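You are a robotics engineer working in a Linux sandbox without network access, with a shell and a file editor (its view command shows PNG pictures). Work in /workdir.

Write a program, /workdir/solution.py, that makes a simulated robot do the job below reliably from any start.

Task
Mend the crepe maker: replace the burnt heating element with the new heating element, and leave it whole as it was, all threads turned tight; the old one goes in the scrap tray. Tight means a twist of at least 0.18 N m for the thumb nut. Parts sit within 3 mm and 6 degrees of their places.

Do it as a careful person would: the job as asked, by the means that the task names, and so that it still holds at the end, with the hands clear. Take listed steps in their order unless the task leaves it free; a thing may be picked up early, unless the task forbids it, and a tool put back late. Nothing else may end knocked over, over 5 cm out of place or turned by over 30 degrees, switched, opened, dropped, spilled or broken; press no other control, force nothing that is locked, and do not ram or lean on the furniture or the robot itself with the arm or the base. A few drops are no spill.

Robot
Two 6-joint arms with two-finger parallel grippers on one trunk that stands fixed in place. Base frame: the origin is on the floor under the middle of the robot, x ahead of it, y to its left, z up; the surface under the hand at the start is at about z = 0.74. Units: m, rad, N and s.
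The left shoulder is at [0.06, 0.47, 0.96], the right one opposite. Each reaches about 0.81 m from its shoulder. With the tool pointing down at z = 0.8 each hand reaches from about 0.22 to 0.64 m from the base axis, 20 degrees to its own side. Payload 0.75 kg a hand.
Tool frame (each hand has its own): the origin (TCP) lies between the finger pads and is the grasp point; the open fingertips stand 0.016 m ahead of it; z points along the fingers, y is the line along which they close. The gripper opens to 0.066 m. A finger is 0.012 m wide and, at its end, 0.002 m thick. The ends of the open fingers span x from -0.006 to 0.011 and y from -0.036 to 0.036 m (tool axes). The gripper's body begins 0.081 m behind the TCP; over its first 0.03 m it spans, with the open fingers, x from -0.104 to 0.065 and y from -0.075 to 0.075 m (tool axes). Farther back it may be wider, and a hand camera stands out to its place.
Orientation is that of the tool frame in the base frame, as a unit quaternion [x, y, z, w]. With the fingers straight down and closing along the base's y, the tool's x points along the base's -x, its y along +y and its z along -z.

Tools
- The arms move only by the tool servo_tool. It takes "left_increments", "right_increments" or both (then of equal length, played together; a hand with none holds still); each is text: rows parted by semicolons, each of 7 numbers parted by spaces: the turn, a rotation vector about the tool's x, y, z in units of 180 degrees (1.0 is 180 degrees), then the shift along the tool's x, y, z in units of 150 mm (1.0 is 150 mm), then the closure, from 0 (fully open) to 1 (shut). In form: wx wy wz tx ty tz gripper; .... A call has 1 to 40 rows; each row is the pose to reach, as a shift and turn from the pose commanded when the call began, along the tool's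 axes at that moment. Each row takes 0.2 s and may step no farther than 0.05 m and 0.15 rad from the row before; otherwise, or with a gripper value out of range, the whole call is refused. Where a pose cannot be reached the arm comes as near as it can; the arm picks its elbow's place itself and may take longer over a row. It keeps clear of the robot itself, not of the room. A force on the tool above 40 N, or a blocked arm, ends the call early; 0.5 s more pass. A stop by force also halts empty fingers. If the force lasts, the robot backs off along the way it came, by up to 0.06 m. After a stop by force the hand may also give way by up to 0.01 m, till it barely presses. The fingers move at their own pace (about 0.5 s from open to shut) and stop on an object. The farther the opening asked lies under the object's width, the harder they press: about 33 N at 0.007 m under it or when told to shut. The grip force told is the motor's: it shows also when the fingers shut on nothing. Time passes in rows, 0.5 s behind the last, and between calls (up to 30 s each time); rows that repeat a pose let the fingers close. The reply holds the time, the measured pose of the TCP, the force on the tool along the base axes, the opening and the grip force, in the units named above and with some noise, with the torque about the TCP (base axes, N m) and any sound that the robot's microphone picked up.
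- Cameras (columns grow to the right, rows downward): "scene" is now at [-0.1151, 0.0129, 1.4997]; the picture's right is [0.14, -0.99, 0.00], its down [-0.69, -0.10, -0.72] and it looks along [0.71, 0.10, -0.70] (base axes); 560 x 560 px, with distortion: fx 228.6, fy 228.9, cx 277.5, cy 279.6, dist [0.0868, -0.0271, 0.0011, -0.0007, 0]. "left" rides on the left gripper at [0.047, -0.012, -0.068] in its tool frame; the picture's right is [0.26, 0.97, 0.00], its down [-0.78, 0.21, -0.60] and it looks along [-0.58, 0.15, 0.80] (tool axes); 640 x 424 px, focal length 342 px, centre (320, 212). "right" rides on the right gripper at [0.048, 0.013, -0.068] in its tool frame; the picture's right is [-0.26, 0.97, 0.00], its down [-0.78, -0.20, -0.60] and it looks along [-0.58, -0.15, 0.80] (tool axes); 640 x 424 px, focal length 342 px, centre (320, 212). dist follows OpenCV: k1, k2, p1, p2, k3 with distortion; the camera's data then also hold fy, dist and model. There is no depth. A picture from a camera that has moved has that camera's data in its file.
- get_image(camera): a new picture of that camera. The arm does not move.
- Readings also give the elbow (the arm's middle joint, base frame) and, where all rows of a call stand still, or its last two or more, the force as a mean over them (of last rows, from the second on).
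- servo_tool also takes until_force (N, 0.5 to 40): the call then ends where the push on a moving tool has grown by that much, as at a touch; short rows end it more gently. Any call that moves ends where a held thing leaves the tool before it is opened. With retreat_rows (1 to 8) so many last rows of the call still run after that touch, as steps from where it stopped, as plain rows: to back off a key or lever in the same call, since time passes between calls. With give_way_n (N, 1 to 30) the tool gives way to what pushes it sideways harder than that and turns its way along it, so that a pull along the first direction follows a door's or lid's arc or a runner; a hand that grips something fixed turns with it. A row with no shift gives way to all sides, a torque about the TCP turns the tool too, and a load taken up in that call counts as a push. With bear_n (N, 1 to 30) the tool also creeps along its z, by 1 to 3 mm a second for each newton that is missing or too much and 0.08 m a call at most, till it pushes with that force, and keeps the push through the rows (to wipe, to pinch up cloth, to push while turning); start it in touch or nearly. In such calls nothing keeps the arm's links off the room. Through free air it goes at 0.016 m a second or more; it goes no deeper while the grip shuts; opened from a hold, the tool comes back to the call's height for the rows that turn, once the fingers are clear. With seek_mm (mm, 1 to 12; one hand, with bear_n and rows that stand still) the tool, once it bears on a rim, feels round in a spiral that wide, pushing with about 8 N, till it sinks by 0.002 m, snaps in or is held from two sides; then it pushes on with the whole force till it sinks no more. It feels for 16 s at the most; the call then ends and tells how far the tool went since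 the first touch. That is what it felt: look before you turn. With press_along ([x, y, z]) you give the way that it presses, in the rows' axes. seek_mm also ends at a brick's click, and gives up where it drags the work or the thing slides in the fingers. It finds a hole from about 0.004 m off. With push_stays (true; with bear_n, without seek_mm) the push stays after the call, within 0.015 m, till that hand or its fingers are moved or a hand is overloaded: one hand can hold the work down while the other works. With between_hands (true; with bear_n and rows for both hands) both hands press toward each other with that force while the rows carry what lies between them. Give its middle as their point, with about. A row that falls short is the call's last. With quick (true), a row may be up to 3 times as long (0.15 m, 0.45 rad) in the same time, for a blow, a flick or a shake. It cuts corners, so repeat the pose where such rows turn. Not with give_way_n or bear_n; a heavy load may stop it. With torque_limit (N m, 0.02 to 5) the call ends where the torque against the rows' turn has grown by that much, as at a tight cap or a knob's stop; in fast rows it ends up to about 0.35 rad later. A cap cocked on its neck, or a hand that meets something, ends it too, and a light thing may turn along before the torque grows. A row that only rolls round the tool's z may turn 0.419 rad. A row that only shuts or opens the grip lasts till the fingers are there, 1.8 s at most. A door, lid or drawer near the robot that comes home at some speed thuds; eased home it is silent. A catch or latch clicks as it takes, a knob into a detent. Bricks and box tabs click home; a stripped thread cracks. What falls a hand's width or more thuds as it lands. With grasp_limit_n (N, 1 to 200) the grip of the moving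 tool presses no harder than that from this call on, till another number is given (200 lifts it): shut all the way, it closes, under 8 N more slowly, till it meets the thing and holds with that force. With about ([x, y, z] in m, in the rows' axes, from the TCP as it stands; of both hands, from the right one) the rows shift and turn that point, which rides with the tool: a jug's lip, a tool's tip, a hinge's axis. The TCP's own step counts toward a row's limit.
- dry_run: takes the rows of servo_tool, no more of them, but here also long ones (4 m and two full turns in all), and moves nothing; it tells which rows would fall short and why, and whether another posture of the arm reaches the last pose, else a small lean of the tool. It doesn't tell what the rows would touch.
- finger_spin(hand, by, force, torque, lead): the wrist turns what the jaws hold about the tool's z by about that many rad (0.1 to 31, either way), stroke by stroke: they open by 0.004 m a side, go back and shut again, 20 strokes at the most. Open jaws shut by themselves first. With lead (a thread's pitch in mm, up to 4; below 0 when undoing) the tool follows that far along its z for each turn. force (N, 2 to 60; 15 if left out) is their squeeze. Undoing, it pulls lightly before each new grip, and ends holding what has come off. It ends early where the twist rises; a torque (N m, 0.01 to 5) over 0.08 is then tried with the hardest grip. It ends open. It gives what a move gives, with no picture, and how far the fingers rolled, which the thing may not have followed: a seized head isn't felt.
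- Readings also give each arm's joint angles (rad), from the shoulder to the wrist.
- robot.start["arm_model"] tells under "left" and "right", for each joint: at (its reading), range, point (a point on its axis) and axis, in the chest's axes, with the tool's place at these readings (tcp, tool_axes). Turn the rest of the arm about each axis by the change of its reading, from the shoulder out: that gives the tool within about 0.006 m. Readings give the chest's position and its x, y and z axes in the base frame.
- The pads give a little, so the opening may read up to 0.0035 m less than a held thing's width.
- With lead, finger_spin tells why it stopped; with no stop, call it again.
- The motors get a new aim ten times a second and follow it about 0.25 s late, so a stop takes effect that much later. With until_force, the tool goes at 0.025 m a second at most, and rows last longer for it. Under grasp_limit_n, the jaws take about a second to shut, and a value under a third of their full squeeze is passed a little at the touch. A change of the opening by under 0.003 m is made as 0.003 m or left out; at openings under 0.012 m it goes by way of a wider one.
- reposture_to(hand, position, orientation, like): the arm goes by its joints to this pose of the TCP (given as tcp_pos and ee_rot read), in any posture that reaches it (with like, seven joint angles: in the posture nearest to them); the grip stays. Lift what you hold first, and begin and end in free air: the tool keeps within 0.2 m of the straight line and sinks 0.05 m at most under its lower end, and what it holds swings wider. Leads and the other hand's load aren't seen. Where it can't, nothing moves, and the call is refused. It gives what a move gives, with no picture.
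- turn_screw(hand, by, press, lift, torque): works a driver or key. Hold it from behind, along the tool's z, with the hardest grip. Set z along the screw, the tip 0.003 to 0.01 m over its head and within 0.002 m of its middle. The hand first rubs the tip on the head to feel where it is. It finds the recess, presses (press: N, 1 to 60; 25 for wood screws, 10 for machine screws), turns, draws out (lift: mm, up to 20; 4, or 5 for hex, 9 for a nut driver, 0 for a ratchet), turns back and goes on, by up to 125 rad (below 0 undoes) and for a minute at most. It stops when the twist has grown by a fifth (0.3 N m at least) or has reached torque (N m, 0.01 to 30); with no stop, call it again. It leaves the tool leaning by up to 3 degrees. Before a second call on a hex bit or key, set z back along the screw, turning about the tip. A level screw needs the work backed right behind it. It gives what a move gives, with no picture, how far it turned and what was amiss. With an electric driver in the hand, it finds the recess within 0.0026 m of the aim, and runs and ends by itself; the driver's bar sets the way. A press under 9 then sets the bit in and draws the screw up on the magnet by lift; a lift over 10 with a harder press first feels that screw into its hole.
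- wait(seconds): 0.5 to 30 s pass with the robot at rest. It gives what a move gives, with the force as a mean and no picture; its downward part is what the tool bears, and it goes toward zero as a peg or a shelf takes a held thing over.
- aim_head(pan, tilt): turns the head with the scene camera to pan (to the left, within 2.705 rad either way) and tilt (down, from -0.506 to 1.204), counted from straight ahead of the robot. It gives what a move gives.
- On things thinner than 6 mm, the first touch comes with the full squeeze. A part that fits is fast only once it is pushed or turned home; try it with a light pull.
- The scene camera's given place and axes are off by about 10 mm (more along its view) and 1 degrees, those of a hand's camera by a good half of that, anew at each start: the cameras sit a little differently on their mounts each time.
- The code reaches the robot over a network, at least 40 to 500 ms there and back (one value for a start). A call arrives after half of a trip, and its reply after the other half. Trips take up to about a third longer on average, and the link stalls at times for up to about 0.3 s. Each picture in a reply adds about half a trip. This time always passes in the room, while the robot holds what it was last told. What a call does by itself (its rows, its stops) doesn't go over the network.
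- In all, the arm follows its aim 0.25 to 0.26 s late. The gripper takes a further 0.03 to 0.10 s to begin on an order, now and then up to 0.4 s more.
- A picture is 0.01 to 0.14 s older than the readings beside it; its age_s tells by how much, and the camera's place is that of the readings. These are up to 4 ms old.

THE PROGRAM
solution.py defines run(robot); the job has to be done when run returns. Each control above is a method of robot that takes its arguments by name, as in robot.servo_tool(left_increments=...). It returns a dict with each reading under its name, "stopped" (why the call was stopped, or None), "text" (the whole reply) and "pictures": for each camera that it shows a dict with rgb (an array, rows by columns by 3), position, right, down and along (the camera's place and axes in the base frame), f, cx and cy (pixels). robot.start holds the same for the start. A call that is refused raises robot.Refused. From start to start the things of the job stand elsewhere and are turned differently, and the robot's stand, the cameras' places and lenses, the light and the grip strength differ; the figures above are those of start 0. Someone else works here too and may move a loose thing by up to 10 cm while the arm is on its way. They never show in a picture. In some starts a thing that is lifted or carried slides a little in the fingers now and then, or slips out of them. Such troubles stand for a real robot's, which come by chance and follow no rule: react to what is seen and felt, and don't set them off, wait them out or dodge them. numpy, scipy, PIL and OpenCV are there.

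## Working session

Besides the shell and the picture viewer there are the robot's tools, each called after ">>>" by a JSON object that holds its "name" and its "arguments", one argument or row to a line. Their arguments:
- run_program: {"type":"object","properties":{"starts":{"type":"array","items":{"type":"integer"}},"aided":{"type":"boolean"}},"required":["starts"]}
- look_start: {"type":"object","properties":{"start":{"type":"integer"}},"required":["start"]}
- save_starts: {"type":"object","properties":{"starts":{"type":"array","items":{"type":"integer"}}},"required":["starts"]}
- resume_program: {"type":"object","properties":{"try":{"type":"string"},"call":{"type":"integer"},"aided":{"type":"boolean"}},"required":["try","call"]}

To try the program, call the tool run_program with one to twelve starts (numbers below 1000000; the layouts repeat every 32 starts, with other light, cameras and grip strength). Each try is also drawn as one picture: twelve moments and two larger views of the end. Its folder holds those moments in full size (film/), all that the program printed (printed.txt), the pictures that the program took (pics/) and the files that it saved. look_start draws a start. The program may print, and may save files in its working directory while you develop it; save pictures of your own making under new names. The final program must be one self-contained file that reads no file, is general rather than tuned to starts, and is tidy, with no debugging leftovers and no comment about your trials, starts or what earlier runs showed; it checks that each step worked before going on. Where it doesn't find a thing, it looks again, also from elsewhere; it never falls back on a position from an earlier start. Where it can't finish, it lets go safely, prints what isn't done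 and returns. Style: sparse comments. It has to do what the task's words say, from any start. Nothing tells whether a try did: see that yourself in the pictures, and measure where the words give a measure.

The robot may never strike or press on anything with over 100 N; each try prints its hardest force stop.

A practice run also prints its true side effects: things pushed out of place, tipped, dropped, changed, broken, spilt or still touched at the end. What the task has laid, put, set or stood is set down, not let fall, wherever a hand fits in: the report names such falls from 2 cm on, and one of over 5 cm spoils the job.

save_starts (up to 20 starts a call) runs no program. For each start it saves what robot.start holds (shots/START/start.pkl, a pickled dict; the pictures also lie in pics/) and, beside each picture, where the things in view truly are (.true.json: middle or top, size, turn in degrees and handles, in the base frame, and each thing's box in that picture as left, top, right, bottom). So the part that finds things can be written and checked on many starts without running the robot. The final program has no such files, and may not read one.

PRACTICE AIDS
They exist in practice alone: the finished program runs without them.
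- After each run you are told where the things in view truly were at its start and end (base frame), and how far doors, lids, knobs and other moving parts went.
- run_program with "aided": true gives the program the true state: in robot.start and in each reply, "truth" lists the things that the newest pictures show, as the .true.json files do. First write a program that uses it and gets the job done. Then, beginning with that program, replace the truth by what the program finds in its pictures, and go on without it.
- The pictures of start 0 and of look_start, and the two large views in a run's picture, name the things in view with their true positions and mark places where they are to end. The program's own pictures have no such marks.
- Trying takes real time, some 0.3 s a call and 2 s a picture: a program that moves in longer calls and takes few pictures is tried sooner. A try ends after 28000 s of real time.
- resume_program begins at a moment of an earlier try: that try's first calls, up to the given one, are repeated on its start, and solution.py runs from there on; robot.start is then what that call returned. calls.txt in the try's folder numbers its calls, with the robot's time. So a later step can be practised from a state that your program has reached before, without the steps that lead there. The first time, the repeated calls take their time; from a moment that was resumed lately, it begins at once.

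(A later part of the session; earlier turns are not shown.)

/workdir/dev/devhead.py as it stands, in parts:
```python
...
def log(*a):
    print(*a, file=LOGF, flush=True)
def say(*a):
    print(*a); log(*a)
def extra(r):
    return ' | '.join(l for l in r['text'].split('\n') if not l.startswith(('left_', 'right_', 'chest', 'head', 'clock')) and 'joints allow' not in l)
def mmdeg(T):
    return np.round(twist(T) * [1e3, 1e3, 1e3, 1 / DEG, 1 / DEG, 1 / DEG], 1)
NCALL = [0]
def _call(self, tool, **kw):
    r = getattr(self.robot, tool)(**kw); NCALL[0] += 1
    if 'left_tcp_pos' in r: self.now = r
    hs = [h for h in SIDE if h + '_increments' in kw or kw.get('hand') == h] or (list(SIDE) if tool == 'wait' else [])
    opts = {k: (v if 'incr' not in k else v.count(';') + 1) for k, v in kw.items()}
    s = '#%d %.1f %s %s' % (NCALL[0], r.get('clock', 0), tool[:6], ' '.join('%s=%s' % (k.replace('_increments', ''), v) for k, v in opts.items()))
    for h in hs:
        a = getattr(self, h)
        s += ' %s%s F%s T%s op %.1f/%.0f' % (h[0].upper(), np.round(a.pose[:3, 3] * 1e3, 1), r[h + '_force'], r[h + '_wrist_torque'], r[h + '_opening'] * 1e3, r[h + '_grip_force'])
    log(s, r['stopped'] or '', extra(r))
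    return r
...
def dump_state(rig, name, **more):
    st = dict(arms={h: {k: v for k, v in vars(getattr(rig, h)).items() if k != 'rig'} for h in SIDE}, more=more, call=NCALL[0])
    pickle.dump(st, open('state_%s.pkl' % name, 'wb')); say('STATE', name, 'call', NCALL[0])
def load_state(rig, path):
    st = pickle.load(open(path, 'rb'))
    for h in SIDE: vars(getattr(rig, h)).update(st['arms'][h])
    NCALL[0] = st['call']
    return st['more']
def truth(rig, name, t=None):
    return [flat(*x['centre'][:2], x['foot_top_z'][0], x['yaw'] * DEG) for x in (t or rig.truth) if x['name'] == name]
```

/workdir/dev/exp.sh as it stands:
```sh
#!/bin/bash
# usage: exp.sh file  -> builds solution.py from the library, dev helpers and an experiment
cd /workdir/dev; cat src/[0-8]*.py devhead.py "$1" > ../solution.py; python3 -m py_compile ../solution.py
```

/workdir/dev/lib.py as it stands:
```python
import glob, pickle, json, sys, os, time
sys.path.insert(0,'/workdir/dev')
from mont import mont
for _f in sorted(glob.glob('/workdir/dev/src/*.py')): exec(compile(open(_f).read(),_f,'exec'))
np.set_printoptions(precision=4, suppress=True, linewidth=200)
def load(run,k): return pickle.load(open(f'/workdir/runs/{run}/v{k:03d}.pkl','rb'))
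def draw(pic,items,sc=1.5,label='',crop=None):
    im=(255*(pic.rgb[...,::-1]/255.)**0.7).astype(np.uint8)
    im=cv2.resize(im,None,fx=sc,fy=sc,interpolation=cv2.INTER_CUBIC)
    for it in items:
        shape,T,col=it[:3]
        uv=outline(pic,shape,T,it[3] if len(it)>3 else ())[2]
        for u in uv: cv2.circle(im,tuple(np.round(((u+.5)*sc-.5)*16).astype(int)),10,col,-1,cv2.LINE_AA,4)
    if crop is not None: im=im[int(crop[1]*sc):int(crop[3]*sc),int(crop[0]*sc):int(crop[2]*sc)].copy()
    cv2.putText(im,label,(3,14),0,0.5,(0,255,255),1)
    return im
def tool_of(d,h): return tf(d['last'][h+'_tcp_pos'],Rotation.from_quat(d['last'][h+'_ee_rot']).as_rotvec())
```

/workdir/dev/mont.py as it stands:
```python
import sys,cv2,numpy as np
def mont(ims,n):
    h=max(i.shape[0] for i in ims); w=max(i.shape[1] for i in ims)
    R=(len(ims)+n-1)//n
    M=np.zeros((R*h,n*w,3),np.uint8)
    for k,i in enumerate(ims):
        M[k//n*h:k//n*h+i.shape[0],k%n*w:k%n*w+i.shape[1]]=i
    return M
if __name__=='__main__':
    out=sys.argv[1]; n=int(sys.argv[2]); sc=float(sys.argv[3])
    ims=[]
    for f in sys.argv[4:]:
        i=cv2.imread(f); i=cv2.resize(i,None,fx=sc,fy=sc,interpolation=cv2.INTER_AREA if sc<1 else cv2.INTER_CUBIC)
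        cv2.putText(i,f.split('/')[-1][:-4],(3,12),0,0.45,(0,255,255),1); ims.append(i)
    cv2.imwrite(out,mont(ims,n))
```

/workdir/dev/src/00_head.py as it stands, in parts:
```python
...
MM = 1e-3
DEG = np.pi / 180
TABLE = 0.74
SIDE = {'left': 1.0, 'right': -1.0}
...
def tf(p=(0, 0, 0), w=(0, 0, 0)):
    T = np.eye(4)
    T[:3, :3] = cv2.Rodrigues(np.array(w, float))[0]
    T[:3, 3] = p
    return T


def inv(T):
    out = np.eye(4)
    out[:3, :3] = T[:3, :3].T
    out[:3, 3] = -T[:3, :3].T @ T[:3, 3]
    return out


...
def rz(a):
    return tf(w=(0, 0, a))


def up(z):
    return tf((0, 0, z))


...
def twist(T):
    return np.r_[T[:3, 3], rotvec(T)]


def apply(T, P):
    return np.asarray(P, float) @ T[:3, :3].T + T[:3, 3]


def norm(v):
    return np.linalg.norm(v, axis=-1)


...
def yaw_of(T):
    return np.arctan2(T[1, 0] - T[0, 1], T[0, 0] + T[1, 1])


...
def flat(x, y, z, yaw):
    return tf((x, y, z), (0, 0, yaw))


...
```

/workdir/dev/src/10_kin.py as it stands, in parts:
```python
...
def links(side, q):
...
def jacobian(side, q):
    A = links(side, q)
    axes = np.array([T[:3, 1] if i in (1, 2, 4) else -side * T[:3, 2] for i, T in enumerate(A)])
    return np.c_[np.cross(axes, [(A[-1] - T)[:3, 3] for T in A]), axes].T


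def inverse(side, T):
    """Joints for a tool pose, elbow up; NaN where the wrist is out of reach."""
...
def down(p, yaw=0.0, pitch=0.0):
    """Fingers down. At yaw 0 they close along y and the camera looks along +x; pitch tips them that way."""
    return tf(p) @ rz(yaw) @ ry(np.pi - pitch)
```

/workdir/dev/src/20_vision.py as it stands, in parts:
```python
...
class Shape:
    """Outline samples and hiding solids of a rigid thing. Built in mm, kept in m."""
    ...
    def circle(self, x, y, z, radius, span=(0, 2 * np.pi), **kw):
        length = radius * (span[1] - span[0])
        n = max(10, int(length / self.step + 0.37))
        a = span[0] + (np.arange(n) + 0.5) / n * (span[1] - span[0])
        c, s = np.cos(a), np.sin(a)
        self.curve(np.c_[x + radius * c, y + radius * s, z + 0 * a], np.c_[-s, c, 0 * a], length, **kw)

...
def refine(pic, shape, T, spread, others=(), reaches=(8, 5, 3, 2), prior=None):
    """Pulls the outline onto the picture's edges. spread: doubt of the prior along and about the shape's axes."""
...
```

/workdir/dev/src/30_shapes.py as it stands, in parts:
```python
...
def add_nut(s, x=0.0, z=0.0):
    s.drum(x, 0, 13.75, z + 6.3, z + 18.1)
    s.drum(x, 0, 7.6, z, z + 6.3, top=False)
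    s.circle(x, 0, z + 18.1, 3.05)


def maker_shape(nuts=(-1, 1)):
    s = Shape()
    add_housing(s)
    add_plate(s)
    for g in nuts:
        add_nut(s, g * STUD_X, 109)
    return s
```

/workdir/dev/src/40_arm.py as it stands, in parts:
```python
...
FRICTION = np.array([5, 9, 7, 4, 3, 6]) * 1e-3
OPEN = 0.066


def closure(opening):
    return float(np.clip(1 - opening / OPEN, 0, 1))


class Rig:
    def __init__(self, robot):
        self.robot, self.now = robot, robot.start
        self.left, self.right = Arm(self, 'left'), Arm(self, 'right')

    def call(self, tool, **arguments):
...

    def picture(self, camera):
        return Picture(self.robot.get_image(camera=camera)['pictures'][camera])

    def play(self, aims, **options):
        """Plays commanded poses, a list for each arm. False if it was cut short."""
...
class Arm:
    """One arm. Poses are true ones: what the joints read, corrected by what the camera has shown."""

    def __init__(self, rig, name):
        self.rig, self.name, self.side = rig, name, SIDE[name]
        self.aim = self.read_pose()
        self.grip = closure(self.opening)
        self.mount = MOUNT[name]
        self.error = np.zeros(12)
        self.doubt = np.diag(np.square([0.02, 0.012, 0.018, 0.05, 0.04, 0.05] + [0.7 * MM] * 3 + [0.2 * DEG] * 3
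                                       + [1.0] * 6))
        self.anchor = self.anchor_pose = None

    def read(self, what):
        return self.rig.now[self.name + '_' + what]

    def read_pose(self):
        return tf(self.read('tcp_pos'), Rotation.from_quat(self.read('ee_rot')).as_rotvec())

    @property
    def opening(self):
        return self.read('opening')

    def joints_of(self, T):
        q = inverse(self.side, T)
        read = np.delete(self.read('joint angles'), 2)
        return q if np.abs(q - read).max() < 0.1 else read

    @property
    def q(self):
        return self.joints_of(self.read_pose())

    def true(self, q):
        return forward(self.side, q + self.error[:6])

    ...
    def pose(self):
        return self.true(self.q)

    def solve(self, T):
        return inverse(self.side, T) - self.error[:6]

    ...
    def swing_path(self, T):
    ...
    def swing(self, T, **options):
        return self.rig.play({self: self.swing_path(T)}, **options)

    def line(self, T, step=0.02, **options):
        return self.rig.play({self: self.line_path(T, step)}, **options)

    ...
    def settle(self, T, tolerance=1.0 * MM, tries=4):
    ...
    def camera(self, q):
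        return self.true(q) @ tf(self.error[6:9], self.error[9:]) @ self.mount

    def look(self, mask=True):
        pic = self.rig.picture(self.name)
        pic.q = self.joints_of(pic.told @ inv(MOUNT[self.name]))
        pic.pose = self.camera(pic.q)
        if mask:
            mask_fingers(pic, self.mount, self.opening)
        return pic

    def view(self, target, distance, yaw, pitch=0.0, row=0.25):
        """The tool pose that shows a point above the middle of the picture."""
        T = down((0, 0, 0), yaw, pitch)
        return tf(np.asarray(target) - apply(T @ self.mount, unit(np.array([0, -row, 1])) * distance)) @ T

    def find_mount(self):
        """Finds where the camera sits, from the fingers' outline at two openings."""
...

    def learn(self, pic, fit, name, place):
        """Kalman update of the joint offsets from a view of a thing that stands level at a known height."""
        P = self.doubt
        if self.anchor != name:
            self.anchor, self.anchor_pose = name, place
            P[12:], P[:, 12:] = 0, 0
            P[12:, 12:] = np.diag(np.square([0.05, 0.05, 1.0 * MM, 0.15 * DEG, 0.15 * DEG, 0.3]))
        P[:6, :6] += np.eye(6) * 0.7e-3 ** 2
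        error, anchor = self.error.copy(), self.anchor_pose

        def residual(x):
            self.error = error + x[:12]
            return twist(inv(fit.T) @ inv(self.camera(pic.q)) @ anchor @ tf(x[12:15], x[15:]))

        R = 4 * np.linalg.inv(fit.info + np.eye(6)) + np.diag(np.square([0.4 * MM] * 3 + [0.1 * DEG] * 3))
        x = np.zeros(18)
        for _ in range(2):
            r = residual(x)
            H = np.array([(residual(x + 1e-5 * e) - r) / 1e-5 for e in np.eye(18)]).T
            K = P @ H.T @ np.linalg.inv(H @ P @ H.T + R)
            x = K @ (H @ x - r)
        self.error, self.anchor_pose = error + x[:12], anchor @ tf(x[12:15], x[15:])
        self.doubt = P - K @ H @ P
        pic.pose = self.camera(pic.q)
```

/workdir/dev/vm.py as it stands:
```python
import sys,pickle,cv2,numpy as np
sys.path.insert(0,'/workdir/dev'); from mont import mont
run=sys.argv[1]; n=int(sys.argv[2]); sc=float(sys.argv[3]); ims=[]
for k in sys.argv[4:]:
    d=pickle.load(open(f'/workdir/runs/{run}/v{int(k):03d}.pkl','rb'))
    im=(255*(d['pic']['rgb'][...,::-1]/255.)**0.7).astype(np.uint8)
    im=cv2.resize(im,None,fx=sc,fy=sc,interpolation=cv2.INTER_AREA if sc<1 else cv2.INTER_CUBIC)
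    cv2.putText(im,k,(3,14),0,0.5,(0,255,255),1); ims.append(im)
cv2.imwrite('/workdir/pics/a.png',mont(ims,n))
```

```bash
cd /workdir; cat runs/009_start0/log.txt | cut -c1-200; python3 dev/vm.py 009_start0 3 0.8 1 2 3 4 5; ls -la --time-style=full-iso runs/009_start0 | cut -c30-
```

```text
#28 29.4 servo_ left=1 L[434.5 334.8 874.3] F[0.7, -0.5, -4.3] T[-0.05, -0.06, -0.07] op 45.9/0  
#29 30.2 servo_ left=1 L[434.5 334.9 874.6] F[0.9, 0.2, -3.5] T[-0.09, -0.08, -0.01] op 40.1/0  
q [0.3531 0.2916 1.8252 0.0176 1.0711 0.6131]
#30 32.8 servo_ left=9 L[437.7 334.9 877.8] F[1.6, -1.4, -1.4] T[0.01, -0.04, 0.06] op 40.1/0  
q [ 0.3506  0.2907  1.8138  0.0167  1.0766 -2.693 ]
#31 33.7 servo_ left=1 L[437.4 332.7 877.6] F[3.1, -3.1, -0.7] T[0.08, 0.1, 0.04] op 26.5/33  
#32 37.1 servo_ left=14 L[437.2 332.  878.6] F[1.4, -1.4, 1.1] T[0.05, -0.08, -0.06] op 26.2/33  
#33 38.1 servo_ left=2 L[434.7 332.6 879.4] F[4.6, -4.0, -16.4] T[-0.15, -0.21, -0.06] op 26.2/33  
#34 pic 1 left
0 26.5 0.8 [-128.7   -1.2  139.6] [[0.45, 0.201, 0.801, -79.0], [0.425, 0.328, 0.859, -128.0]] 57
#35 39.0 servo_ left=1 L[434.9 332.6 879.5] F[0.2, -1.0, 0.8] T[-0.07, 0.34, -0.1] op 26.2/33  
#36 39.8 servo_ left=1 L[436.4 334.  879.5] F[-0.9, 0.8, -0.9] T[-0.05, 0.03, -0.04] op 36.4/0  
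#37 43.2 servo_ left=14 L[439.  334.6 879.9] F[3.2, -1.4, -0.6] T[0.1, 0.06, 0.08] op 36.4/0  
#38 44.2 servo_ left=1 L[438.9 333.4 879.9] F[-0.2, 0.5, -0.3] T[-0.18, -0.17, 0.05] op 26.2/34  
#39 47.5 servo_ left=14 L[437.1 329.9 880.3] F[2.3, -2.4, 0.3] T[-0.03, 0.11, -0.08] op 26.2/33  
#40 48.5 servo_ left=2 L[434.  330.5 881.1] F[1.8, -3.3, -14.4] T[-0.06, -0.23, -0.14] op 26.2/33  
#41 pic 2 left
1 26.2 0.8 [-126.7   -2.3  141.3] [[0.448, 0.201, 0.801, -78.0], [0.422, 0.329, 0.86, 177.0]] 128
#42 49.4 servo_ left=1 L[434.3 330.6 881.1] F[0.3, -2.1, 2.2] T[-0.05, 0.35, -0.05] op 26.2/33  
#43 50.4 servo_ left=1 L[437.2 334.2 881.2] F[0.9, -0.7, 0.0] T[0.01, 0.08, -0.07] op 36.0/0  
#44 53.8 servo_ left=14 L[437.3 334.3 880.8] F[-0.5, -0.6, -1.5] T[-0.01, 0.02, 0.05] op 36.0/0  
#45 54.7 servo_ left=1 L[437.5 334.1 880.8] F[-0.1, -1.7, -0.9] T[0.03, 0.06, 0.1] op 24.8/33  
#46 58.1 servo_ left=14 L[436.2 327.4 880.9] F[0.0, -3.5, -1.2] T[-0.14, 0.13, -0.04] op 23.8/33  
#47 59.1 servo_ left=2 L[433.7 327.8 882.3] F[-0.6, -5.1, -11.9] T[-0.1, -0.32, -0.08] op 23.5/33  
#48 pic 3 left
2 24.8 1.5 [-124.2   -3.1  142.5] [[0.447, 0.202, 0.801, -78.0], [0.419, 0.33, 0.86, -52.0]] 213
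#49 60.0 servo_ left=1 L[434.1 327.7 882.4] F[-0.1, -3.9, 1.5] T[0.02, 0.22, 0.02] op 23.5/33  
#50 61.0 servo_ left=1 L[437.6 331.8 882.1] F[2.1, -3.3, 0.3] T[0.05, 0.1, 0.01] op 36.0/1  
#51 64.5 servo_ left=14 L[437.3 335.2 881.7] F[-0.4, -1.1, -1.1] T[0.0, 0.03, 0.13] op 35.4/0  
#52 65.6 servo_ left=1 L[443.4 337.5 883.6] F[4.6, -1.2, -1.2] T[0.0, -0.2, 0.09] op 0.0/26  
#53 69.0 servo_ left=14 L[442.3 338.7 883.6] F[2.2, 2.2, -0.6] T[0.09, -0.08, -0.08] op 0.0/26  
#54 70.0 servo_ left=2 L[437.5 339.  888.7] F[1.2, 0.4, -3.4] T[0.04, 0.05, -0.05] op 0.0/26  
#55 pic 4 left
3 0.0 5.1 [-134.4    2.8  148.9] [[0.446, 0.203, 0.801, -78.0], [0.418, 0.33, 0.86, 117.0]] 304
STATE c call 55
#56 71.1 servo_ left=2 L[438.8 338.5 915.9] F[1.0, 0.5, -3.6] T[-0.06, -0.07, -0.05] op 0.0/26  
#57 pic 5 left
[[0.446, 0.203, 0.801, -78.0], [0.418, 0.33, 0.86, 117.0], [0.474, 0.076, 0.858, -77.0]]

096 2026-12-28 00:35:46.856487037 +0000 .
096 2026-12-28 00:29:00.636472190 +0000 ..
163 1970-01-01 00:00:00.000000000 +0000 calls.txt
096 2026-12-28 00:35:46.840487036 +0000 film
139 1970-01-01 00:00:00.000000000 +0000 film.png
088 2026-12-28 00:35:29.532486404 +0000 log.txt
096 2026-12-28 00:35:29.507614849 +0000 pics
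592 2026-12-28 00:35:29.532486404 +0000 printed.txt
575 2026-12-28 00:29:00.644181157 +0000 solution.py
828 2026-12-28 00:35:25.312887929 +0000 state_c.pkl
897 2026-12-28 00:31:17.821116961 +0000 v001.pkl
900 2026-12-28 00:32:28.854270947 +0000 v002.pkl
902 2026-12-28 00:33:54.433749176 +0000 v003.pkl
884 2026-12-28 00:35:25.299896330 +0000 v004.pkl
885 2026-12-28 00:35:29.522856468 +0000 v005.pkl
```

View /workdir/pics/a.png

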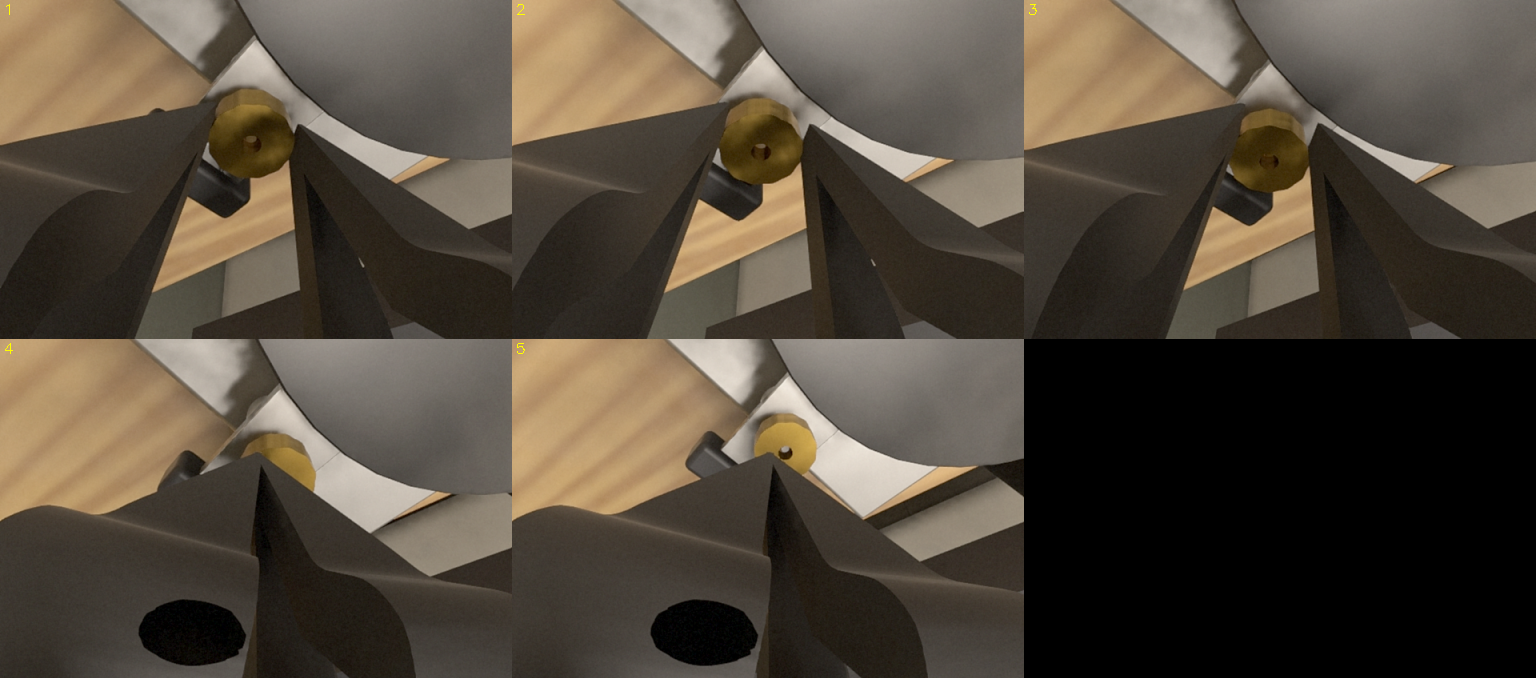

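```bash
cd /workdir/runs; for d in 00[4-8]*; do echo $d $(stat -c %y $d/solution.py | cut -c12-19) first $(ls -tr --time-style=full-iso -l $d/*.pkl 2>/dev/null| head -1 | awk '{print substr($7,1,8)}') $(stat -c %y $d/printed.txt | cut -c12-19) n=$(wc -l < $d/calls.txt) $(tail -1 $d/calls.txt | cut -c1-60); done; ls -l --time-style=full-iso 008_start0/v*.pkl | awk '{print substr($7,1,8), $9}'; grep pic 008_start0/log.txt -B1 | grep -v "^--" | cut -c1-20 | paste - -; nproc; ps aux --sort=-%cpu | head -5 | cut -c1-200
```

```text
004_start0 23:16:58 first 23:18:06 n=26 26 23.9 s get_image
005_start0 23:20:46 first 23:20:53 23:21:48 n=36 36 29.6 s get_image
006_start0 23:25:27 first 23:25:39 23:28:47 n=73 73 76.1 s get_image
006_start2 23:25:27 first 23:25:40 23:28:54 n=73 73 79.5 s get_image
006_start20 23:25:29 first 23:25:40 23:29:15 n=73 73 88.1 s get_image
006_start23 23:25:28 first 23:25:42 23:29:37 n=73 73 98.5 s get_image
006_start3 23:25:51 first 23:26:02 23:29:28 n=73 73 85.2 s get_image
006_start8 23:25:50 first 23:26:02 23:29:41 n=73 73 89.7 s get_image
007_start0 23:54:32 first 23:57:27 23:57:27 n=61 61 70.8 s reposture_to
008_start0 00:00:00 first 00:00:11 00:24:35 n=35 35 305.7 s get_image
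00:00:11 008_start0/v001.pkl
00:00:16 008_start0/v002.pkl
00:00:21 008_start0/v003.pkl
00:00:25 008_start0/v004.pkl
00:00:34 008_start0/v005.pkl
00:00:42 008_start0/v006.pkl
00:00:54 008_start0/v007.pkl
00:01:02 008_start0/v008.pkl
00:01:09 008_start0/v009.pkl
00:06:17 008_start0/v010.pkl
00:14:24 008_start0/v011.pkl
00:18:54 008_start0/v012.pkl
00:24:35 008_start0/v013.pkl
#2 3.7 servo_ left=1	#3 pic 1 left
#4 5.2 servo_ left=1	#5 pic 2 left
#7 7.1 servo_ right=	#8 pic 3 right
#9 8.5 servo_ right=	#10 pic 4 right
#12 11.8 servo_ left	#13 pic 5 left
#14 14.9 servo_ left	#15 pic 6 left
#16 19.7 servo_ left	#17 pic 7 left
#19 22.5 servo_ left	#20 pic 8 left
[-0.2  0.6 -1.  -0. 	#23 pic 9 left
-3.14 87.5 0.0435 [-	#29 pic 10 left
-6.28 164.4 0.066 [ 	#31 pic 11 left
-12 232.4 0.066 [  -	#33 pic 12 left
-20 305.6 0.066 [  0	#35 pic 13 left
2
USER       PID %CPU %MEM    VSZ   RSS TTY      STAT START   TIME COMMAND
agent     2260  8.3  0.0   5636  2912 ?        S    00:38   0:00 bash /dev/fd/3
root         1  0.2  0.3  64764 12888 ?        S<Ll Dec27   0:18 /process_api --firecracker-init --addr 0.0.0.0:2024 --max-ws-buffer-size 32768 --block-local-connections --log-vsock-port 5002 --contro
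root      1571  0.2  0.0      0     0 ?        I    Dec27   0:08 [kdamond.0]
```

```bash
cd /workdir/dev; cat tab.py; python3 - <<'EOF'
import json,glob,numpy as np
import cv2
t=json.load(open(glob.glob('/workdir/shots/0/pics/*scene.true.json')[0]))
for x in (t if isinstance(t,list) else t.get('things',t)): print(x)
EOF
```

```text
import json,pickle,glob,os
for s in range(32):
    if not os.path.exists(f'shots/{s}'): continue
    T={}
    for c in ('scene','left','right'):
        for t in json.load(open(f'shots/{s}/pics/000_{c}.true.json'))['things']:
            k=t['name']+str(t.get('centre',t.get('top')))
            T[k]=t
    d=pickle.load(open(f'shots/{s}/start.pkl','rb'))
    print(s,'L',d['left_tcp_pos'],'R',d['right_tcp_pos'],'cam',d['pictures']['scene']['position'], d['head pan, tilt'], d['arm_model']['left']['point'][1], d['chest position'])
    for t in T.values():
        if t['name'] in('maker scrap',): continue
        print('    ',t['name'],t.get('centre',t.get('top')),t['size'],t['yaw'])
{'name': 'crepe maker housing', 'centre': [0.451, 0.2, 0.801], 'size': [0.3, 0.24, 0.123], 'yaw': -79.0, 'tilt': 0, 'foot_top_z': [0.74, 0.863], 'box': [201, 280, 287, 338]}
{'name': 'heating element', 'centre': [0.361, -0.095, 0.752], 'size': [0.152, 0.164, 0.025], 'yaw': -8.0, 'tilt': 0, 'foot_top_z': [0.74, 0.765], 'box': [298, 321, 346, 359]}
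{'name': 'crepe plate', 'centre': [0.451, 0.2, 0.834], 'size': [0.354, 0.219, 0.042], 'yaw': -79.0, 'tilt': 0, 'foot_top_z': [0.813, 0.855], 'box': [195, 272, 293, 323]}
{'name': 'thumb nut', 'centre': [0.427, 0.328, 0.858], 'size': [0.028, 0.028, 0.018], 'yaw': -79.0, 'tilt': 0, 'foot_top_z': [0.849, 0.867], 'box': [205, 288, 213, 296]}
{'name': 'thumb nut', 'centre': [0.475, 0.072, 0.858], 'size': [0.028, 0.028, 0.018], 'yaw': -79.0, 'tilt': 0, 'foot_top_z': [0.849, 0.867], 'box': [277, 286, 284, 293]}
{'name': 'maker scrap', 'top': [0.6, -0.17, 0.744], 'size': [0.214, 0.209], 'yaw': -90.0}
{'name': 'leaflet', 'centre': [0.74, 0.298, 0.873], 'size': [0.42, 0.193, 0.265], 'yaw': -88.0, 'tilt': 0, 'foot_top_z': [0.74, 1.005], 'box': [191, 207, 286, 280]}
{'name': 'scrap tray', 'centre': [0.6, -0.17, 0.751], 'size': [0.22, 0.215, 0.022], 'yaw': -90.0, 'tilt': 0, 'foot_top_z': [0.74, 0.762], 'box': [313, 272, 369, 316]}
```

```bash
cd /workdir; cat > dev/lay.py <<'EOF'
import json,numpy as np,cv2,pickle
def layout(s):
    T={}
    for c in ('scene','left','right'):
        for t in json.load(open(f'/workdir/shots/{s}/pics/000_{c}.true.json'))['things']:
            if 'centre' in t: T[t['name']]=t
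    return T
if __name__=='__main__':
    ims=[]
    for s in range(32):
        T=layout(s); im=np.full((200,380,3),255,np.uint8)
        P=lambda p:(int(190-p[1]*260),int(235-p[0]*260))
        for sd in (1,-1): cv2.circle(im,P((.06,.47*sd)),int(.58*260),(200,200,200),1)
        cv2.line(im,P((.25,1)),P((.25,-1)),(0,120,200),1)
        for n,col in (('crepe maker housing',(0,0,0)),('crepe plate',(120,120,120)),('heating element',(255,0,0)),('scrap tray',(0,0,255)),('leaflet',(0,160,0))):
            if n not in T: continue
            t=T[n]; a=np.radians(t['yaw']); R=np.array([[np.cos(a),-np.sin(a)],[np.sin(a),np.cos(a)]])
            c=np.array([(-1,-1),(1,-1),(1,1),(-1,1)])*np.array(t['size'][:2])/2@R.T+t['centre'][:2]
            cv2.polylines(im,[np.array([P(p) for p in c])],True,col,1)
        cv2.putText(im,str(s),(3,14),0,.5,(0,0,0),1); cv2.rectangle(im,(0,0),(379,199),(0,0,0)); ims.append(im)
    cv2.imwrite('pics/a.png',np.vstack([np.hstack(ims[i:i+4]) for i in range(0,32,4)]))
EOF
python3 dev/lay.py
```

```text
(no output)
```

View /workdir/pics/a.png

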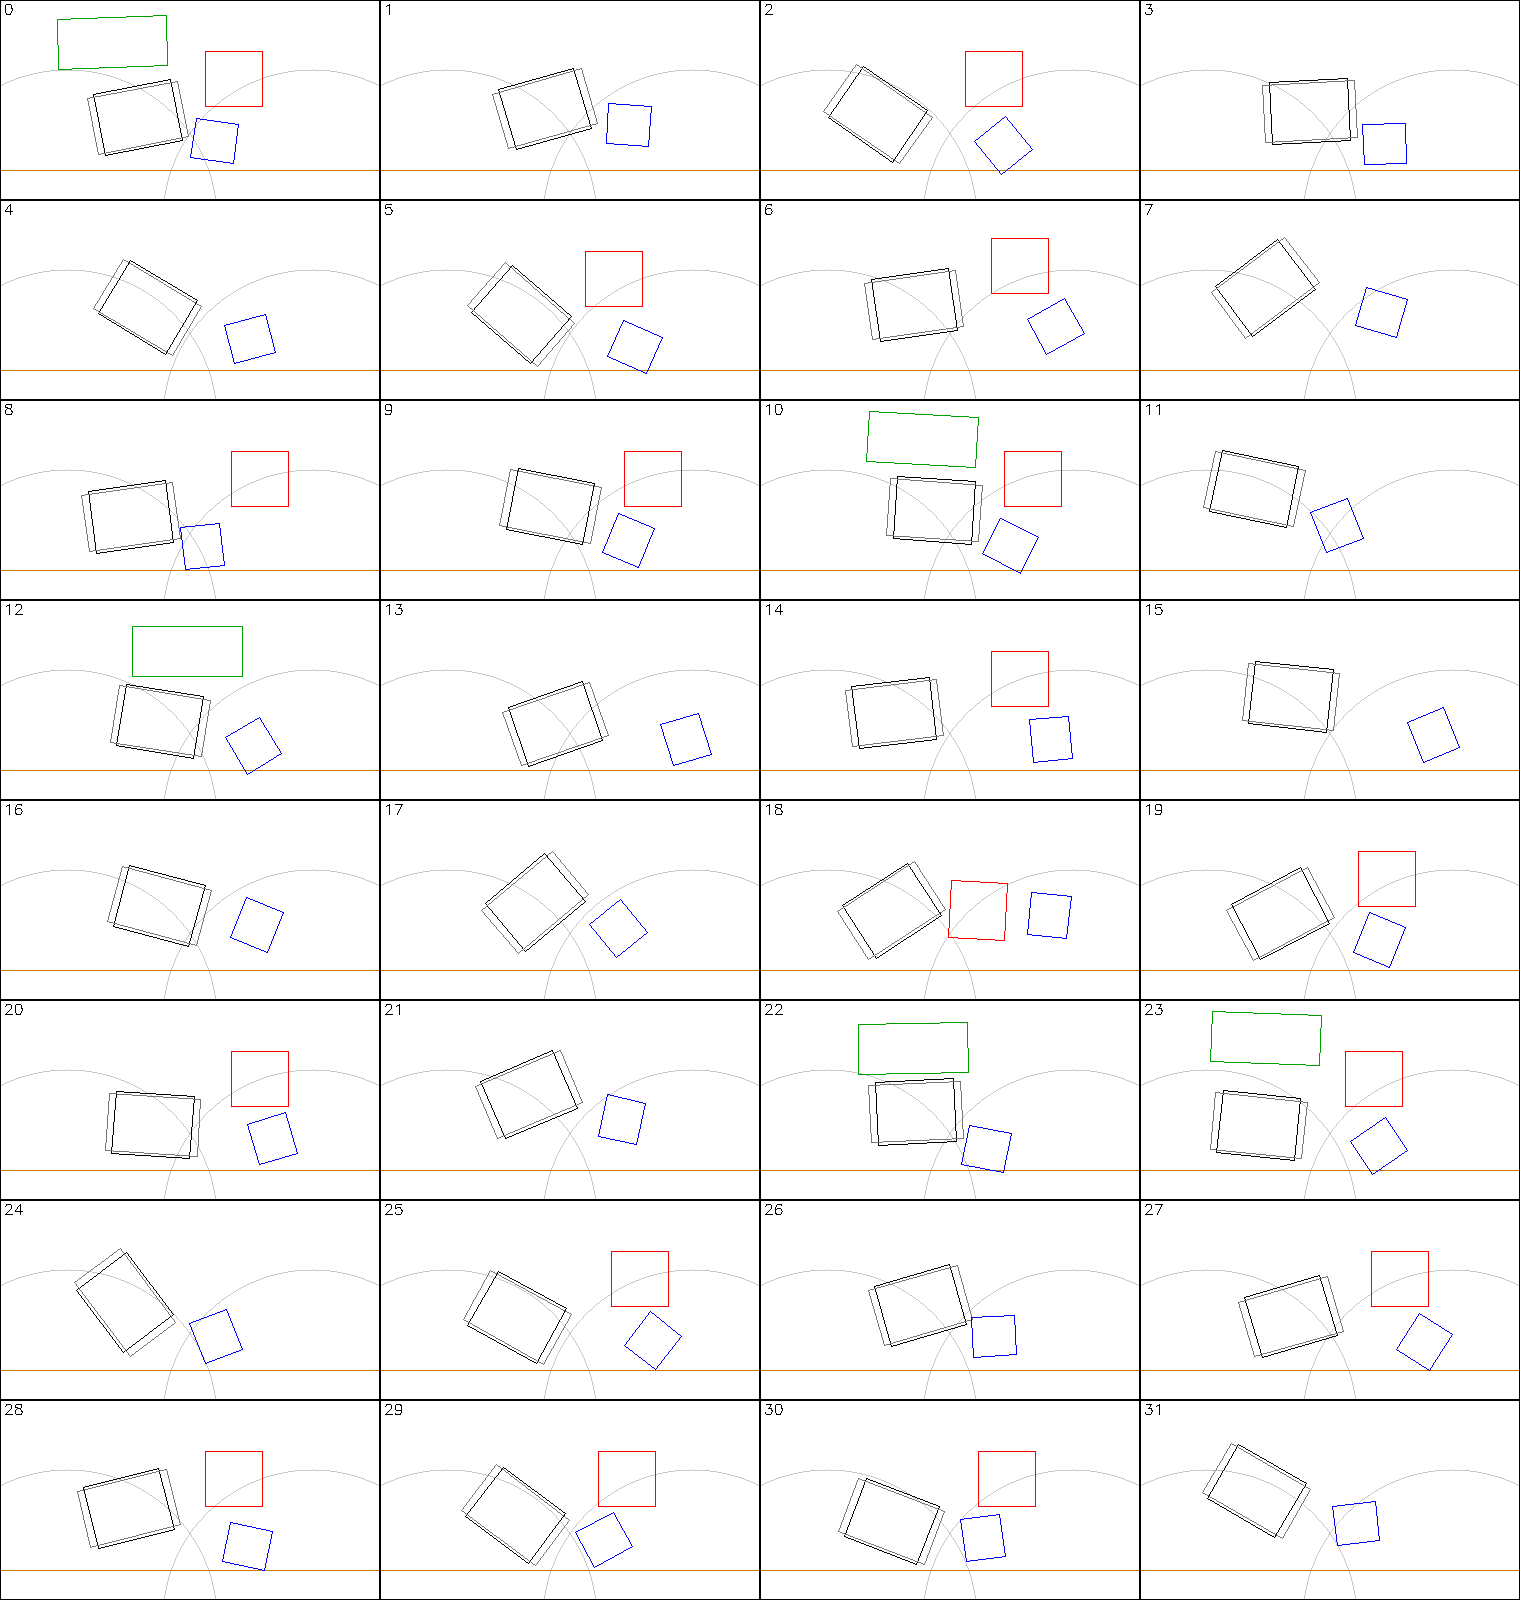

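```bash
cd /workdir; cat dev/fric.py; ls runs/007_start0; head -5 runs/009_start0/calls.txt | cut -c1-300; grep -n "def run" -A45 runs/007_start0/solution.py | head -70
```

```text
import sys; sys.path.insert(0,'/workdir/dev')
from base1 import *
from scipy.optimize import least_squares
def parse(t): return [np.array(r.split(),float) for r in t.split(';')]
def sim(L,h,x,q00,mode):
    C=fk(h,q00+x[:6]); q=q00.copy(); d=x[6:12]; out=[];Q=[]
    Tm=fk(h,q00)
    for l in L:
        t=l['kw'].get(h+'_increments')
        r=l['r']
        if t:
            rows=parse(t)
            for row in rows:
                D=tf(row[3:6]*.15,row[:3]*np.pi)
                if mode==0: T=C@D
                else:
                    A=C.copy();A[:3,:3]=Tm[:3,:3]; T=A@D@inv(A)@C
                qc=ik(h,T)
                if qc is None: continue
                q=np.clip(q,qc-d+x[12:18],qc+d+x[12:18])
            C=T
        Tm=tf(r[h+'_tcp_pos'],Rot.from_quat(r[h+'_ee_rot']).as_rotvec())
        qm=np.delete(r[h+'_joint angles'],2)
        out.append(qm-q);Q.append((qm,qc,r[h+'_force'],r[h+'_wrist_torque']));q=qm.copy()
    return np.array(out),Q
for s in (0,2,8):
  L=pickle.load(open(f'/workdir/runs/006_start{s}/log.pkl','rb'))
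  st=pickle.load(open(f'/workdir/shots/{s}/start.pkl','rb'))
  for h in SIDE:
    q00=np.delete(st[h+'_joint angles'],2)
    for mode in (0,1):
        f=lambda x:np.r_[sim(L,h,np.r_[x,np.zeros(6)],q00,mode)[0].ravel()]
        R=least_squares(f,np.r_[np.zeros(6),np.ones(6)*.005],x_scale=1e-3,diff_step=None,max_nfev=8)
        o,Q=sim(L,h,np.r_[R.x,np.zeros(6)],q00,mode)
        print(s,h,mode,(R.x*1e3).round(1),(o.std(0)*1e3).round(1))
        if s==0 and h=='left' and mode==0:
            for qm,qc,F,Tq in Q[5:40]:
                J=jac(h,qm);A=frames(h,qm)
                Jw=np.array([np.cross(J[3:,i],A[4][:3,3]-A[i][:3,3]) for i in range(3)])
                print(np.round((qm-qc)*1e3).astype(int),(Jw@F).round(2),(J[:3,:3].T@F).round(2),(J[3:,3:].T@Tq).round(2))
calls.txt
film
film.png
log.pkl
pics
printed.txt
solution.py
1 2.9 s servo_tool
2 3.7 s servo_tool
3 3.7 s get_image
4 5.2 s servo_tool
5 5.3 s get_image
118:def run(robot):
119-    b = Bot(robot)
120-    for base in ((0.36, 0.45, 0.93), (0.50, 0.15, 0.93)):
121-        q0 = {h: ik(h, down((base[0], base[1] * SIDE[h], base[2]))) for h in SIDE}
122-        b.play({h: b.jpath(h, q0[h]) for h in SIDE}, quiet=True)
123-        sg = np.array([1, -1, 1, 1, -1, 1])
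124-        for o in [-30, 20, 22, 24, 26, 28] + list(range(24, -17, -4)) + list(range(-14, 22, 4)):
125-            b.play({h: [fk(h, q0[h] + sg * o * 1e-3)] * (1 if h == 'left' else 1) for h in SIDE}, quiet=True)
126-            LOG[-1]['o'] = o
127-        for k in range(3):
128-            b.call('wait', seconds=3); LOG[-1]['o'] = 99
129-    b.call('reposture_to', hand='left', position=[0.4, 0.4, 1.0], orientation=[0, 1, 0, 0])
130-    print(b.last['text'][:300], b.extra())
131-    b.save()
```

```bash
cd /workdir/dev; cat > k.py <<'EOF'
from lib import *
L=pickle.load(open('/workdir/runs/007_start0/log.pkl','rb'))
sg=np.array([1,-1,1,1,-1,1])
for h in SIDE:
  s=SIDE[h]
  for b,base in enumerate(((0.36,0.45,0.93),(0.5,0.15,0.93))):
    q0=inverse(s,down((base[0],base[1]*s,base[2])))
    E=[l for l in L if 'o' in l and l['o']!=99][b*26:(b+1)*26]
    D=[];TA=[];TB=[]
    for l in E:
        r=l['r']; q=inverse(s,tf(r[h+'_tcp_pos'],Rotation.from_quat(r[h+'_ee_rot']).as_rotvec()))
        J=jacobian(s,q); A=links(s,q)
        D.append(q0+sg*l['o']*1e-3-q); TA.append(-J.T@np.r_[r[h+'_force'],r[h+'_wrist_torque']])
    D=np.array(D);TA=np.array(TA)
    print(h,b,'k',[round(np.polyfit(D[:,i],TA[:,i],1)[0],1) for i in range(6)],'off',[round(np.polyfit(D[:,i],TA[:,i],1)[1],2) for i in range(6)],'corr',[round(np.corrcoef(D[:,i],TA[:,i])[0,1],2) for i in range(6)])
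    print('  lag up',(D[3:6].mean(0)*1e3*sg).round(1),'down',(D[13:17].mean(0)*1e3*sg).round(1))
    if h=='left': print(np.c_[D*1e3,TA].round(2)[::2])
EOF
python3 k.py | sed 's/np.float64//g'
```

```text
left 0 k [(38.8), (-24.3), (181.7), (44.1), (-166.3), (8.1)] off [(-0.09), (-0.16), (0.44), (0.44), (0.64), (-0.07)] corr [(0.75), (-0.81), (0.94), (0.82), (-0.65), (0.37)]
  lag up [ 8.1  9.7  7.4 -6.3 -0.9  4.3] down [ -4.1 -11.1 -12.6 -13.7  -6.2   4.6]
[[ -3.52   5.59 -10.44 -13.22  10.26  -0.92  -0.12  -0.63  -2.03  -0.26  -0.89  -0.11]
 [  9.85 -15.5   10.32  -3.49   1.06   5.59   0.24  -0.09   1.81   0.29   1.19   0.12]
 [  8.28  -9.43   6.94  -9.86   3.32   4.85  -0.04   0.1    1.85  -0.1    1.08  -0.05]
 [  7.27  -2.63   0.44 -12.09   2.96   5.9    0.34  -0.02   0.68   0.07   0.51  -0.06]
 [ -1.68   5.72  -8.12 -13.78   6.59   5.98   0.07  -0.36  -0.81  -0.12  -0.25  -0.12]
 [ -0.96  11.57 -14.35 -15.54  10.33   5.8   -0.3   -0.22  -1.3   -0.21  -0.63  -0.07]
 [ -3.74  10.21 -10.34 -15.49   3.03   7.22  -0.01  -0.64  -2.29  -0.11  -1.06  -0.09]
 [ -4.02  12.3  -15.06 -12.6    9.     2.05  -0.25  -0.36  -1.72  -0.25  -0.92  -0.08]
 [ -4.81  12.26 -11.83 -16.57   5.59   3.44  -0.33  -0.45  -1.72  -0.33  -0.79  -0.1 ]
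 [  2.55   5.86  -5.01 -10.56  -0.83  10.79  -0.1   -0.3   -0.99  -0.08  -0.4    0.  ]
 [  9.6   -2.8    3.01  -8.82   0.13   8.65   0.29  -0.15   0.3    0.32   0.21   0.07]
 [  3.81 -10.21   5.49  -0.56   1.14   0.78   0.31   0.03   1.78   0.36   1.03   0.12]
 [  8.97 -10.45   8.02  -5.52  -2.33  11.83   0.22  -0.05   1.81   0.28   1.21   0.11]]
left 1 k [(38.2), (-17.4), (218.0), (39.5), (-131.2), (13.0)] off [(0.06), (-0.4), (-3.73), (-0.18), (-1.22), (0.01)] corr [(0.58), (-0.3), (0.67), (0.77), (-0.33), (0.71)]
  lag up [ 3.4 31.6 24.7  9.5 16.6  3. ] down [-7.1  3.3 12.4  0.2  8.9 -2.4]
[[ -4.55  -0.77   6.14   2.73  -5.39 -11.42   0.15  -1.12  -3.09  -0.06  -2.54  -0.05]
 [ -0.47 -34.27  27.92   9.18 -15.98   4.21   0.17   0.16   2.18   0.13   2.13   0.09]
 [  3.73 -30.95  23.53   8.4  -15.25   2.71   0.59   0.12   2.19   0.26   2.14   0.09]
 [ -0.62 -28.88  20.42   6.41 -12.15  -1.62   0.06   0.77   3.27   0.06   2.82  -0.02]
 [ -8.36 -21.02  12.38   3.18  -7.64  -7.65  -0.34  -0.45   1.22  -0.21   1.42  -0.08]
 [ -6.67 -14.55  22.55  -2.01 -16.01  -4.28  -0.08   0.34   0.47  -0.13   0.27  -0.11]
 [ -7.48  -7.05  13.48   1.19  -4.82  -3.53   0.13   0.86   1.46  -0.04   0.95  -0.1 ]
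 [ -6.78  -2.84  13.01  -1.06  -9.65  -3.01  -0.69  -1.01  -3.    -0.34  -2.47  -0.02]
 [ -7.65  -1.16  10.4    0.77  -7.63  -4.16  -0.49  -0.04  -1.22  -0.25  -1.17   0.04]
 [ -1.39  -7.2   18.21   2.34 -14.71   0.25   0.07   0.49  -0.01   0.06  -0.33  -0.1 ]
 [  5.74 -14.56  22.77   3.81 -15.28   5.54   0.09   0.54   1.27   0.14   0.97   0.1 ]
 [  4.75 -22.09  25.27   8.06 -13.15   4.66   0.69   0.7    2.38   0.3    2.01   0.09]
 [  5.96 -28.37  18.75   6.42 -11.22   0.36  -0.08   0.65   3.22   0.1    2.85   0.1 ]]
right 0 k [(23.0), (-23.6), (193.6), (50.1), (-117.3), (7.6)] off [(-0.19), (-0.21), (1.24), (1.22), (0.79), (-0.15)] corr [(0.62), (-0.77), (0.9), (0.67), (-0.37), (0.75)]
  lag up [ 16.2  11.6   2.1 -24.6  -2.6  31.7] down [  2.4  -6.9 -14.2 -25.7  -5.5  14. ]
right 1 k [(47.7), (-36.9), (165.4), (22.6), (-155.7), (11.4)] off [(-0.11), (-0.46), (-0.54), (0.2), (0.01), (-0.05)] corr [(0.57), (-0.53), (0.77), (0.48), (-0.56), (0.82)]
  lag up [ 5.8 23.8 11.3 -4.8  4.5  9.8] down [ -2.4  -6.6  -2.7 -13.9  -1.5  -3.7]
```

```bash
cd /workdir/dev; python3 - <<'EOF'
import re
s=open('src/40_arm.py').read()
# one filter for both arms
s=s.replace('''        self.left, self.right = Arm(self, 'left'), Arm(self, 'right')
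''','''        self.state = np.zeros(24)
        self.doubt = np.diag(np.square(ARM_DOUBT * 2 + [0] * 6))
        self.anchor = np.eye(4)
        self.left, self.right = Arm(self, 'left', 0), Arm(self, 'right', 12)
''')
s=s.replace('''OPEN = 0.066
''','''ARM_DOUBT = [0.02, 0.012, 0.018, 0.05, 0.04, 0.05] + [0.7 * MM] * 3 + [0.2 * DEG] * 3
OPEN = 0.066
''')
s=s.replace('''    def __init__(self, rig, name):
        self.rig, self.name, self.side = rig, name, SIDE[name]''','''    def __init__(self, rig, name, first):
        self.rig, self.name, self.side, self.first = rig, name, SIDE[name], first''')
a=s.index("        self.error = np.zeros(12)"); b=s.index("    def read(self, what)")
s=s[:a]+'''
    @property
    def error(self):
        """Offsets of the six joints and of the camera's mount."""
        return self.rig.state[self.first:self.first + 12]

'''+s[b:]
a=s.index("    def learn(self")
s=s[:a]+'''    def learn(self, pic, fit):
        """Kalman update of the arms' offsets and the anchor's pose from a view of the anchor."""
        rig = self.rig
        P, joints = rig.doubt, np.arange(6) + self.first
        P[joints, joints] += 0.7e-3 ** 2
        state, anchor = rig.state, rig.anchor

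        def residual(x):
            rig.state = state + x[:24]
            return twist(inv(fit.T) @ inv(self.camera(pic.q)) @ anchor @ tf(x[24:27], x[27:]))

        R = 4 * np.linalg.inv(fit.info + np.eye(6)) + np.diag(np.square([0.4 * MM] * 3 + [0.1 * DEG] * 3))
        x = np.zeros(30)
        for _ in range(2):
            r = residual(x)
            H = np.array([(residual(x + 1e-5 * e) - r) / 1e-5 for e in np.eye(30)]).T
            K = P @ H.T @ np.linalg.inv(H @ P @ H.T + R)
            x = K @ (H @ x - r)
        rig.state, rig.anchor = state + x[:24], anchor @ tf(x[24:27], x[27:])
        rig.doubt = P - K @ H @ P
        pic.pose = self.camera(pic.q)
'''
s=s.replace('''    def picture(self, camera):''','''    def set_anchor(self, T):
        """Takes a thing that stands level at a known height, somewhere near T, as the mark to learn from."""
        self.anchor = flat(*T[:2, 3], TABLE, yaw_of(T))
        self.doubt[24:], self.doubt[:, 24:] = 0, 0
        self.doubt[24:, 24:] = np.diag(np.square([0.05, 0.05, 0.5 * MM, 0.1 * DEG, 0.1 * DEG, 0.3]))

    def picture(self, camera):''')
open('src/40_arm.py','w').write(s)
s=open('devhead.py').read()
s=s.replace("more=more, call=NCALL[0])","more=more, call=NCALL[0], rig={k: getattr(rig, k) for k in ('state', 'doubt', 'anchor')})")
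s=s.replace("    NCALL[0] = st['call']","    vars(rig).update(st['rig'])\n    NCALL[0] = st['call']")
s=s.replace("    log(s, r['stopped'] or '', extra(r))","    log(s, r['stopped'] or '', extra(r), 'rt%d' % (time.time() - T0))")
s=s.replace("NCALL = [0]\n","NCALL = [0]; T0 = time.time()\nSTART = int(os.getcwd().split('start')[-1]) if 'start' in os.getcwd() else -1\n")
open('devhead.py','w').write(s)
EOF
cat > ecommon.py <<'EOF'

def find(pic, shape, T, wide=False, others=(), sg=np.array([15 * MM] * 3 + [4 * DEG] * 3)):
    T0 = inv(pic.pose) @ T
    others = [(s, inv(pic.pose) @ P) for s, P in others]
    starts = swing(pic, shape, T0, others, reach=60, rolls=(-.06, 0, .06), zooms=(.96, 1, 1.04)) if wide else swing(pic, shape, T0, others, reach=18, keep=2)
    return max([refine(pic, shape, S, sg, others, reaches=(12, 8, 5, 3, 2), prior=T0) for S in starts], key=lambda f: f.count)

def see(arm, shape, wide=False, moved=False):
    rig = arm.rig; M = rig.anchor
    if moved: rig.set_anchor(M)
    pic = arm.look(); f = find(pic, shape, M, wide)
    if f.share > .6: arm.learn(pic, f)
    log('see %.2f %d' % (f.share, f.count), mmdeg(inv(M) @ pic.pose @ f.T), mmdeg(inv(rig.anchor) @ pic.pose @ f.T))
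    return rig.anchor

def setup(rig):
    L, R = rig.left, rig.right
    rig.set_anchor(truth(rig, 'crepe maker housing', rig.robot.start['truth'])[0])
    rig.play({L: L.swing_path(down((0.36, 0.42, 0.97), 0.)), R: R.swing_path(down((0.36, -0.3, 0.95), 0.))})
    say(L.find_mount(), R.find_mount())
    S = maker_shape()
    for k, (p, d, yaw) in enumerate((((0, 0, .1), .3, -.6), ((0, 0, .1), .26, -1.6), ((-.1, 0, .1), .2, 0.4))):
        L.swing(L.view(apply(rig.anchor, p), d, yaw))
        see(L, S, wide=True)

def roll_rows(A, angle, shift=(0, 0, 0)):
    n = int(abs(angle) / 0.415) + 1
    return [tf(np.array(shift) * k / n) @ A @ rz(angle * k / n) for k in range(1, n + 1)]

def things(rig, *names):
    return [t['centre'] + [t['yaw'], t['tilt']] for t in rig.truth if any(n in t['name'] for n in names)]

NUT = Shape(1.0); add_nut(NUT)
def see_nut(arm, p):
    pic = arm.look()
    f = find(pic, NUT, tf(p), sg=np.array([6 * MM] * 3 + [1 * DEG] * 3))
    n = apply(pic.pose @ f.T, (0, 0, 0.018)) - (0, 0, 0.018)
    log('nut %.2f %d' % (f.share, f.count), np.round(apply(inv(arm.pose), n) * 1e3, 1), 'z %.1f' % ((n[2] - TABLE) * 1e3))
    return n if f.share > .6 else p

GRIP = 0.010 + 0.016
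def at_roll(arm, p, q6):
    T = down(p, 0.0)
    return T @ rz(-arm.side * (q6 - arm.solve(T)[5]))

def unscrew(arm, p):
    rig = arm.rig; s = arm.side
    arm.grip = closure(0.04)
    arm.swing(at_roll(arm, p + (0, 0, GRIP + 0.022), -2.8 * s))
    p = see_nut(arm, p)
    arm.line(at_roll(arm, p + (0, 0, GRIP), -2.8 * s), 0.012)
    for k in range(22):
        p = see_nut(arm, p)
        e = p + (0, 0, GRIP) - arm.pose[:3, 3]
        if norm(e) > 0.0018:
            arm.settle(at_roll(arm, p + (0, 0, GRIP), -2.8 * s), 0.0013, 3)
            e = p + (0, 0, GRIP) - arm.pose[:3, 3]
        A = arm.aim; lead = A[:3, 3] - arm.read_pose()[:3, 3]
        A = tf(e - 0.5 * lead) @ A
        arm.grip = 1.0
        rig.play({arm: [A] * 2 + roll_rows(A, -5.6, (0, 0, 0.001))})
        o, A, P = arm.opening, arm.aim, arm.pose
        arm.line(up(0.007) @ P); rise = arm.pose[2, 3] - P[2, 3]
        say(k, 'e', np.round(e * 1e3, 1), 'op %.1f rise %.1f Fz %.1f' % (o * 1e3, rise * 1e3, arm.read('force')[2]), things(rig, 'nut')[:2], 'rt%d' % (time.time() - T0))
        if o < 0.02: return False
        if rise > 0.004:
            P = arm.pose; arm.line(up(0.02) @ P)
            if arm.pose[2, 3] - P[2, 3] > 0.012: return True
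        rig.play({arm: [A]})
        arm.grip = closure(0.04)
        rig.play({arm: [A] * 2 + roll_rows(A, 5.6)})
        p = p + (0, 0, 0.001)
    return False
EOF
cat ecommon.py > e.py; cat >> e.py <<'EOF'
def run(robot):
    rig = Rig(robot); L = rig.left
    setup(rig)
    dump_state(rig, 'a')
    M = rig.anchor
    ok = unscrew(L, apply(M, (-0.13, 0, 0.109)))
    say('off', ok); dump_state(rig, 'b')
    L.look(); say(things(rig, 'nut', 'hous'))
EOF
./exp.sh e.py
```

```text
(no output)
```

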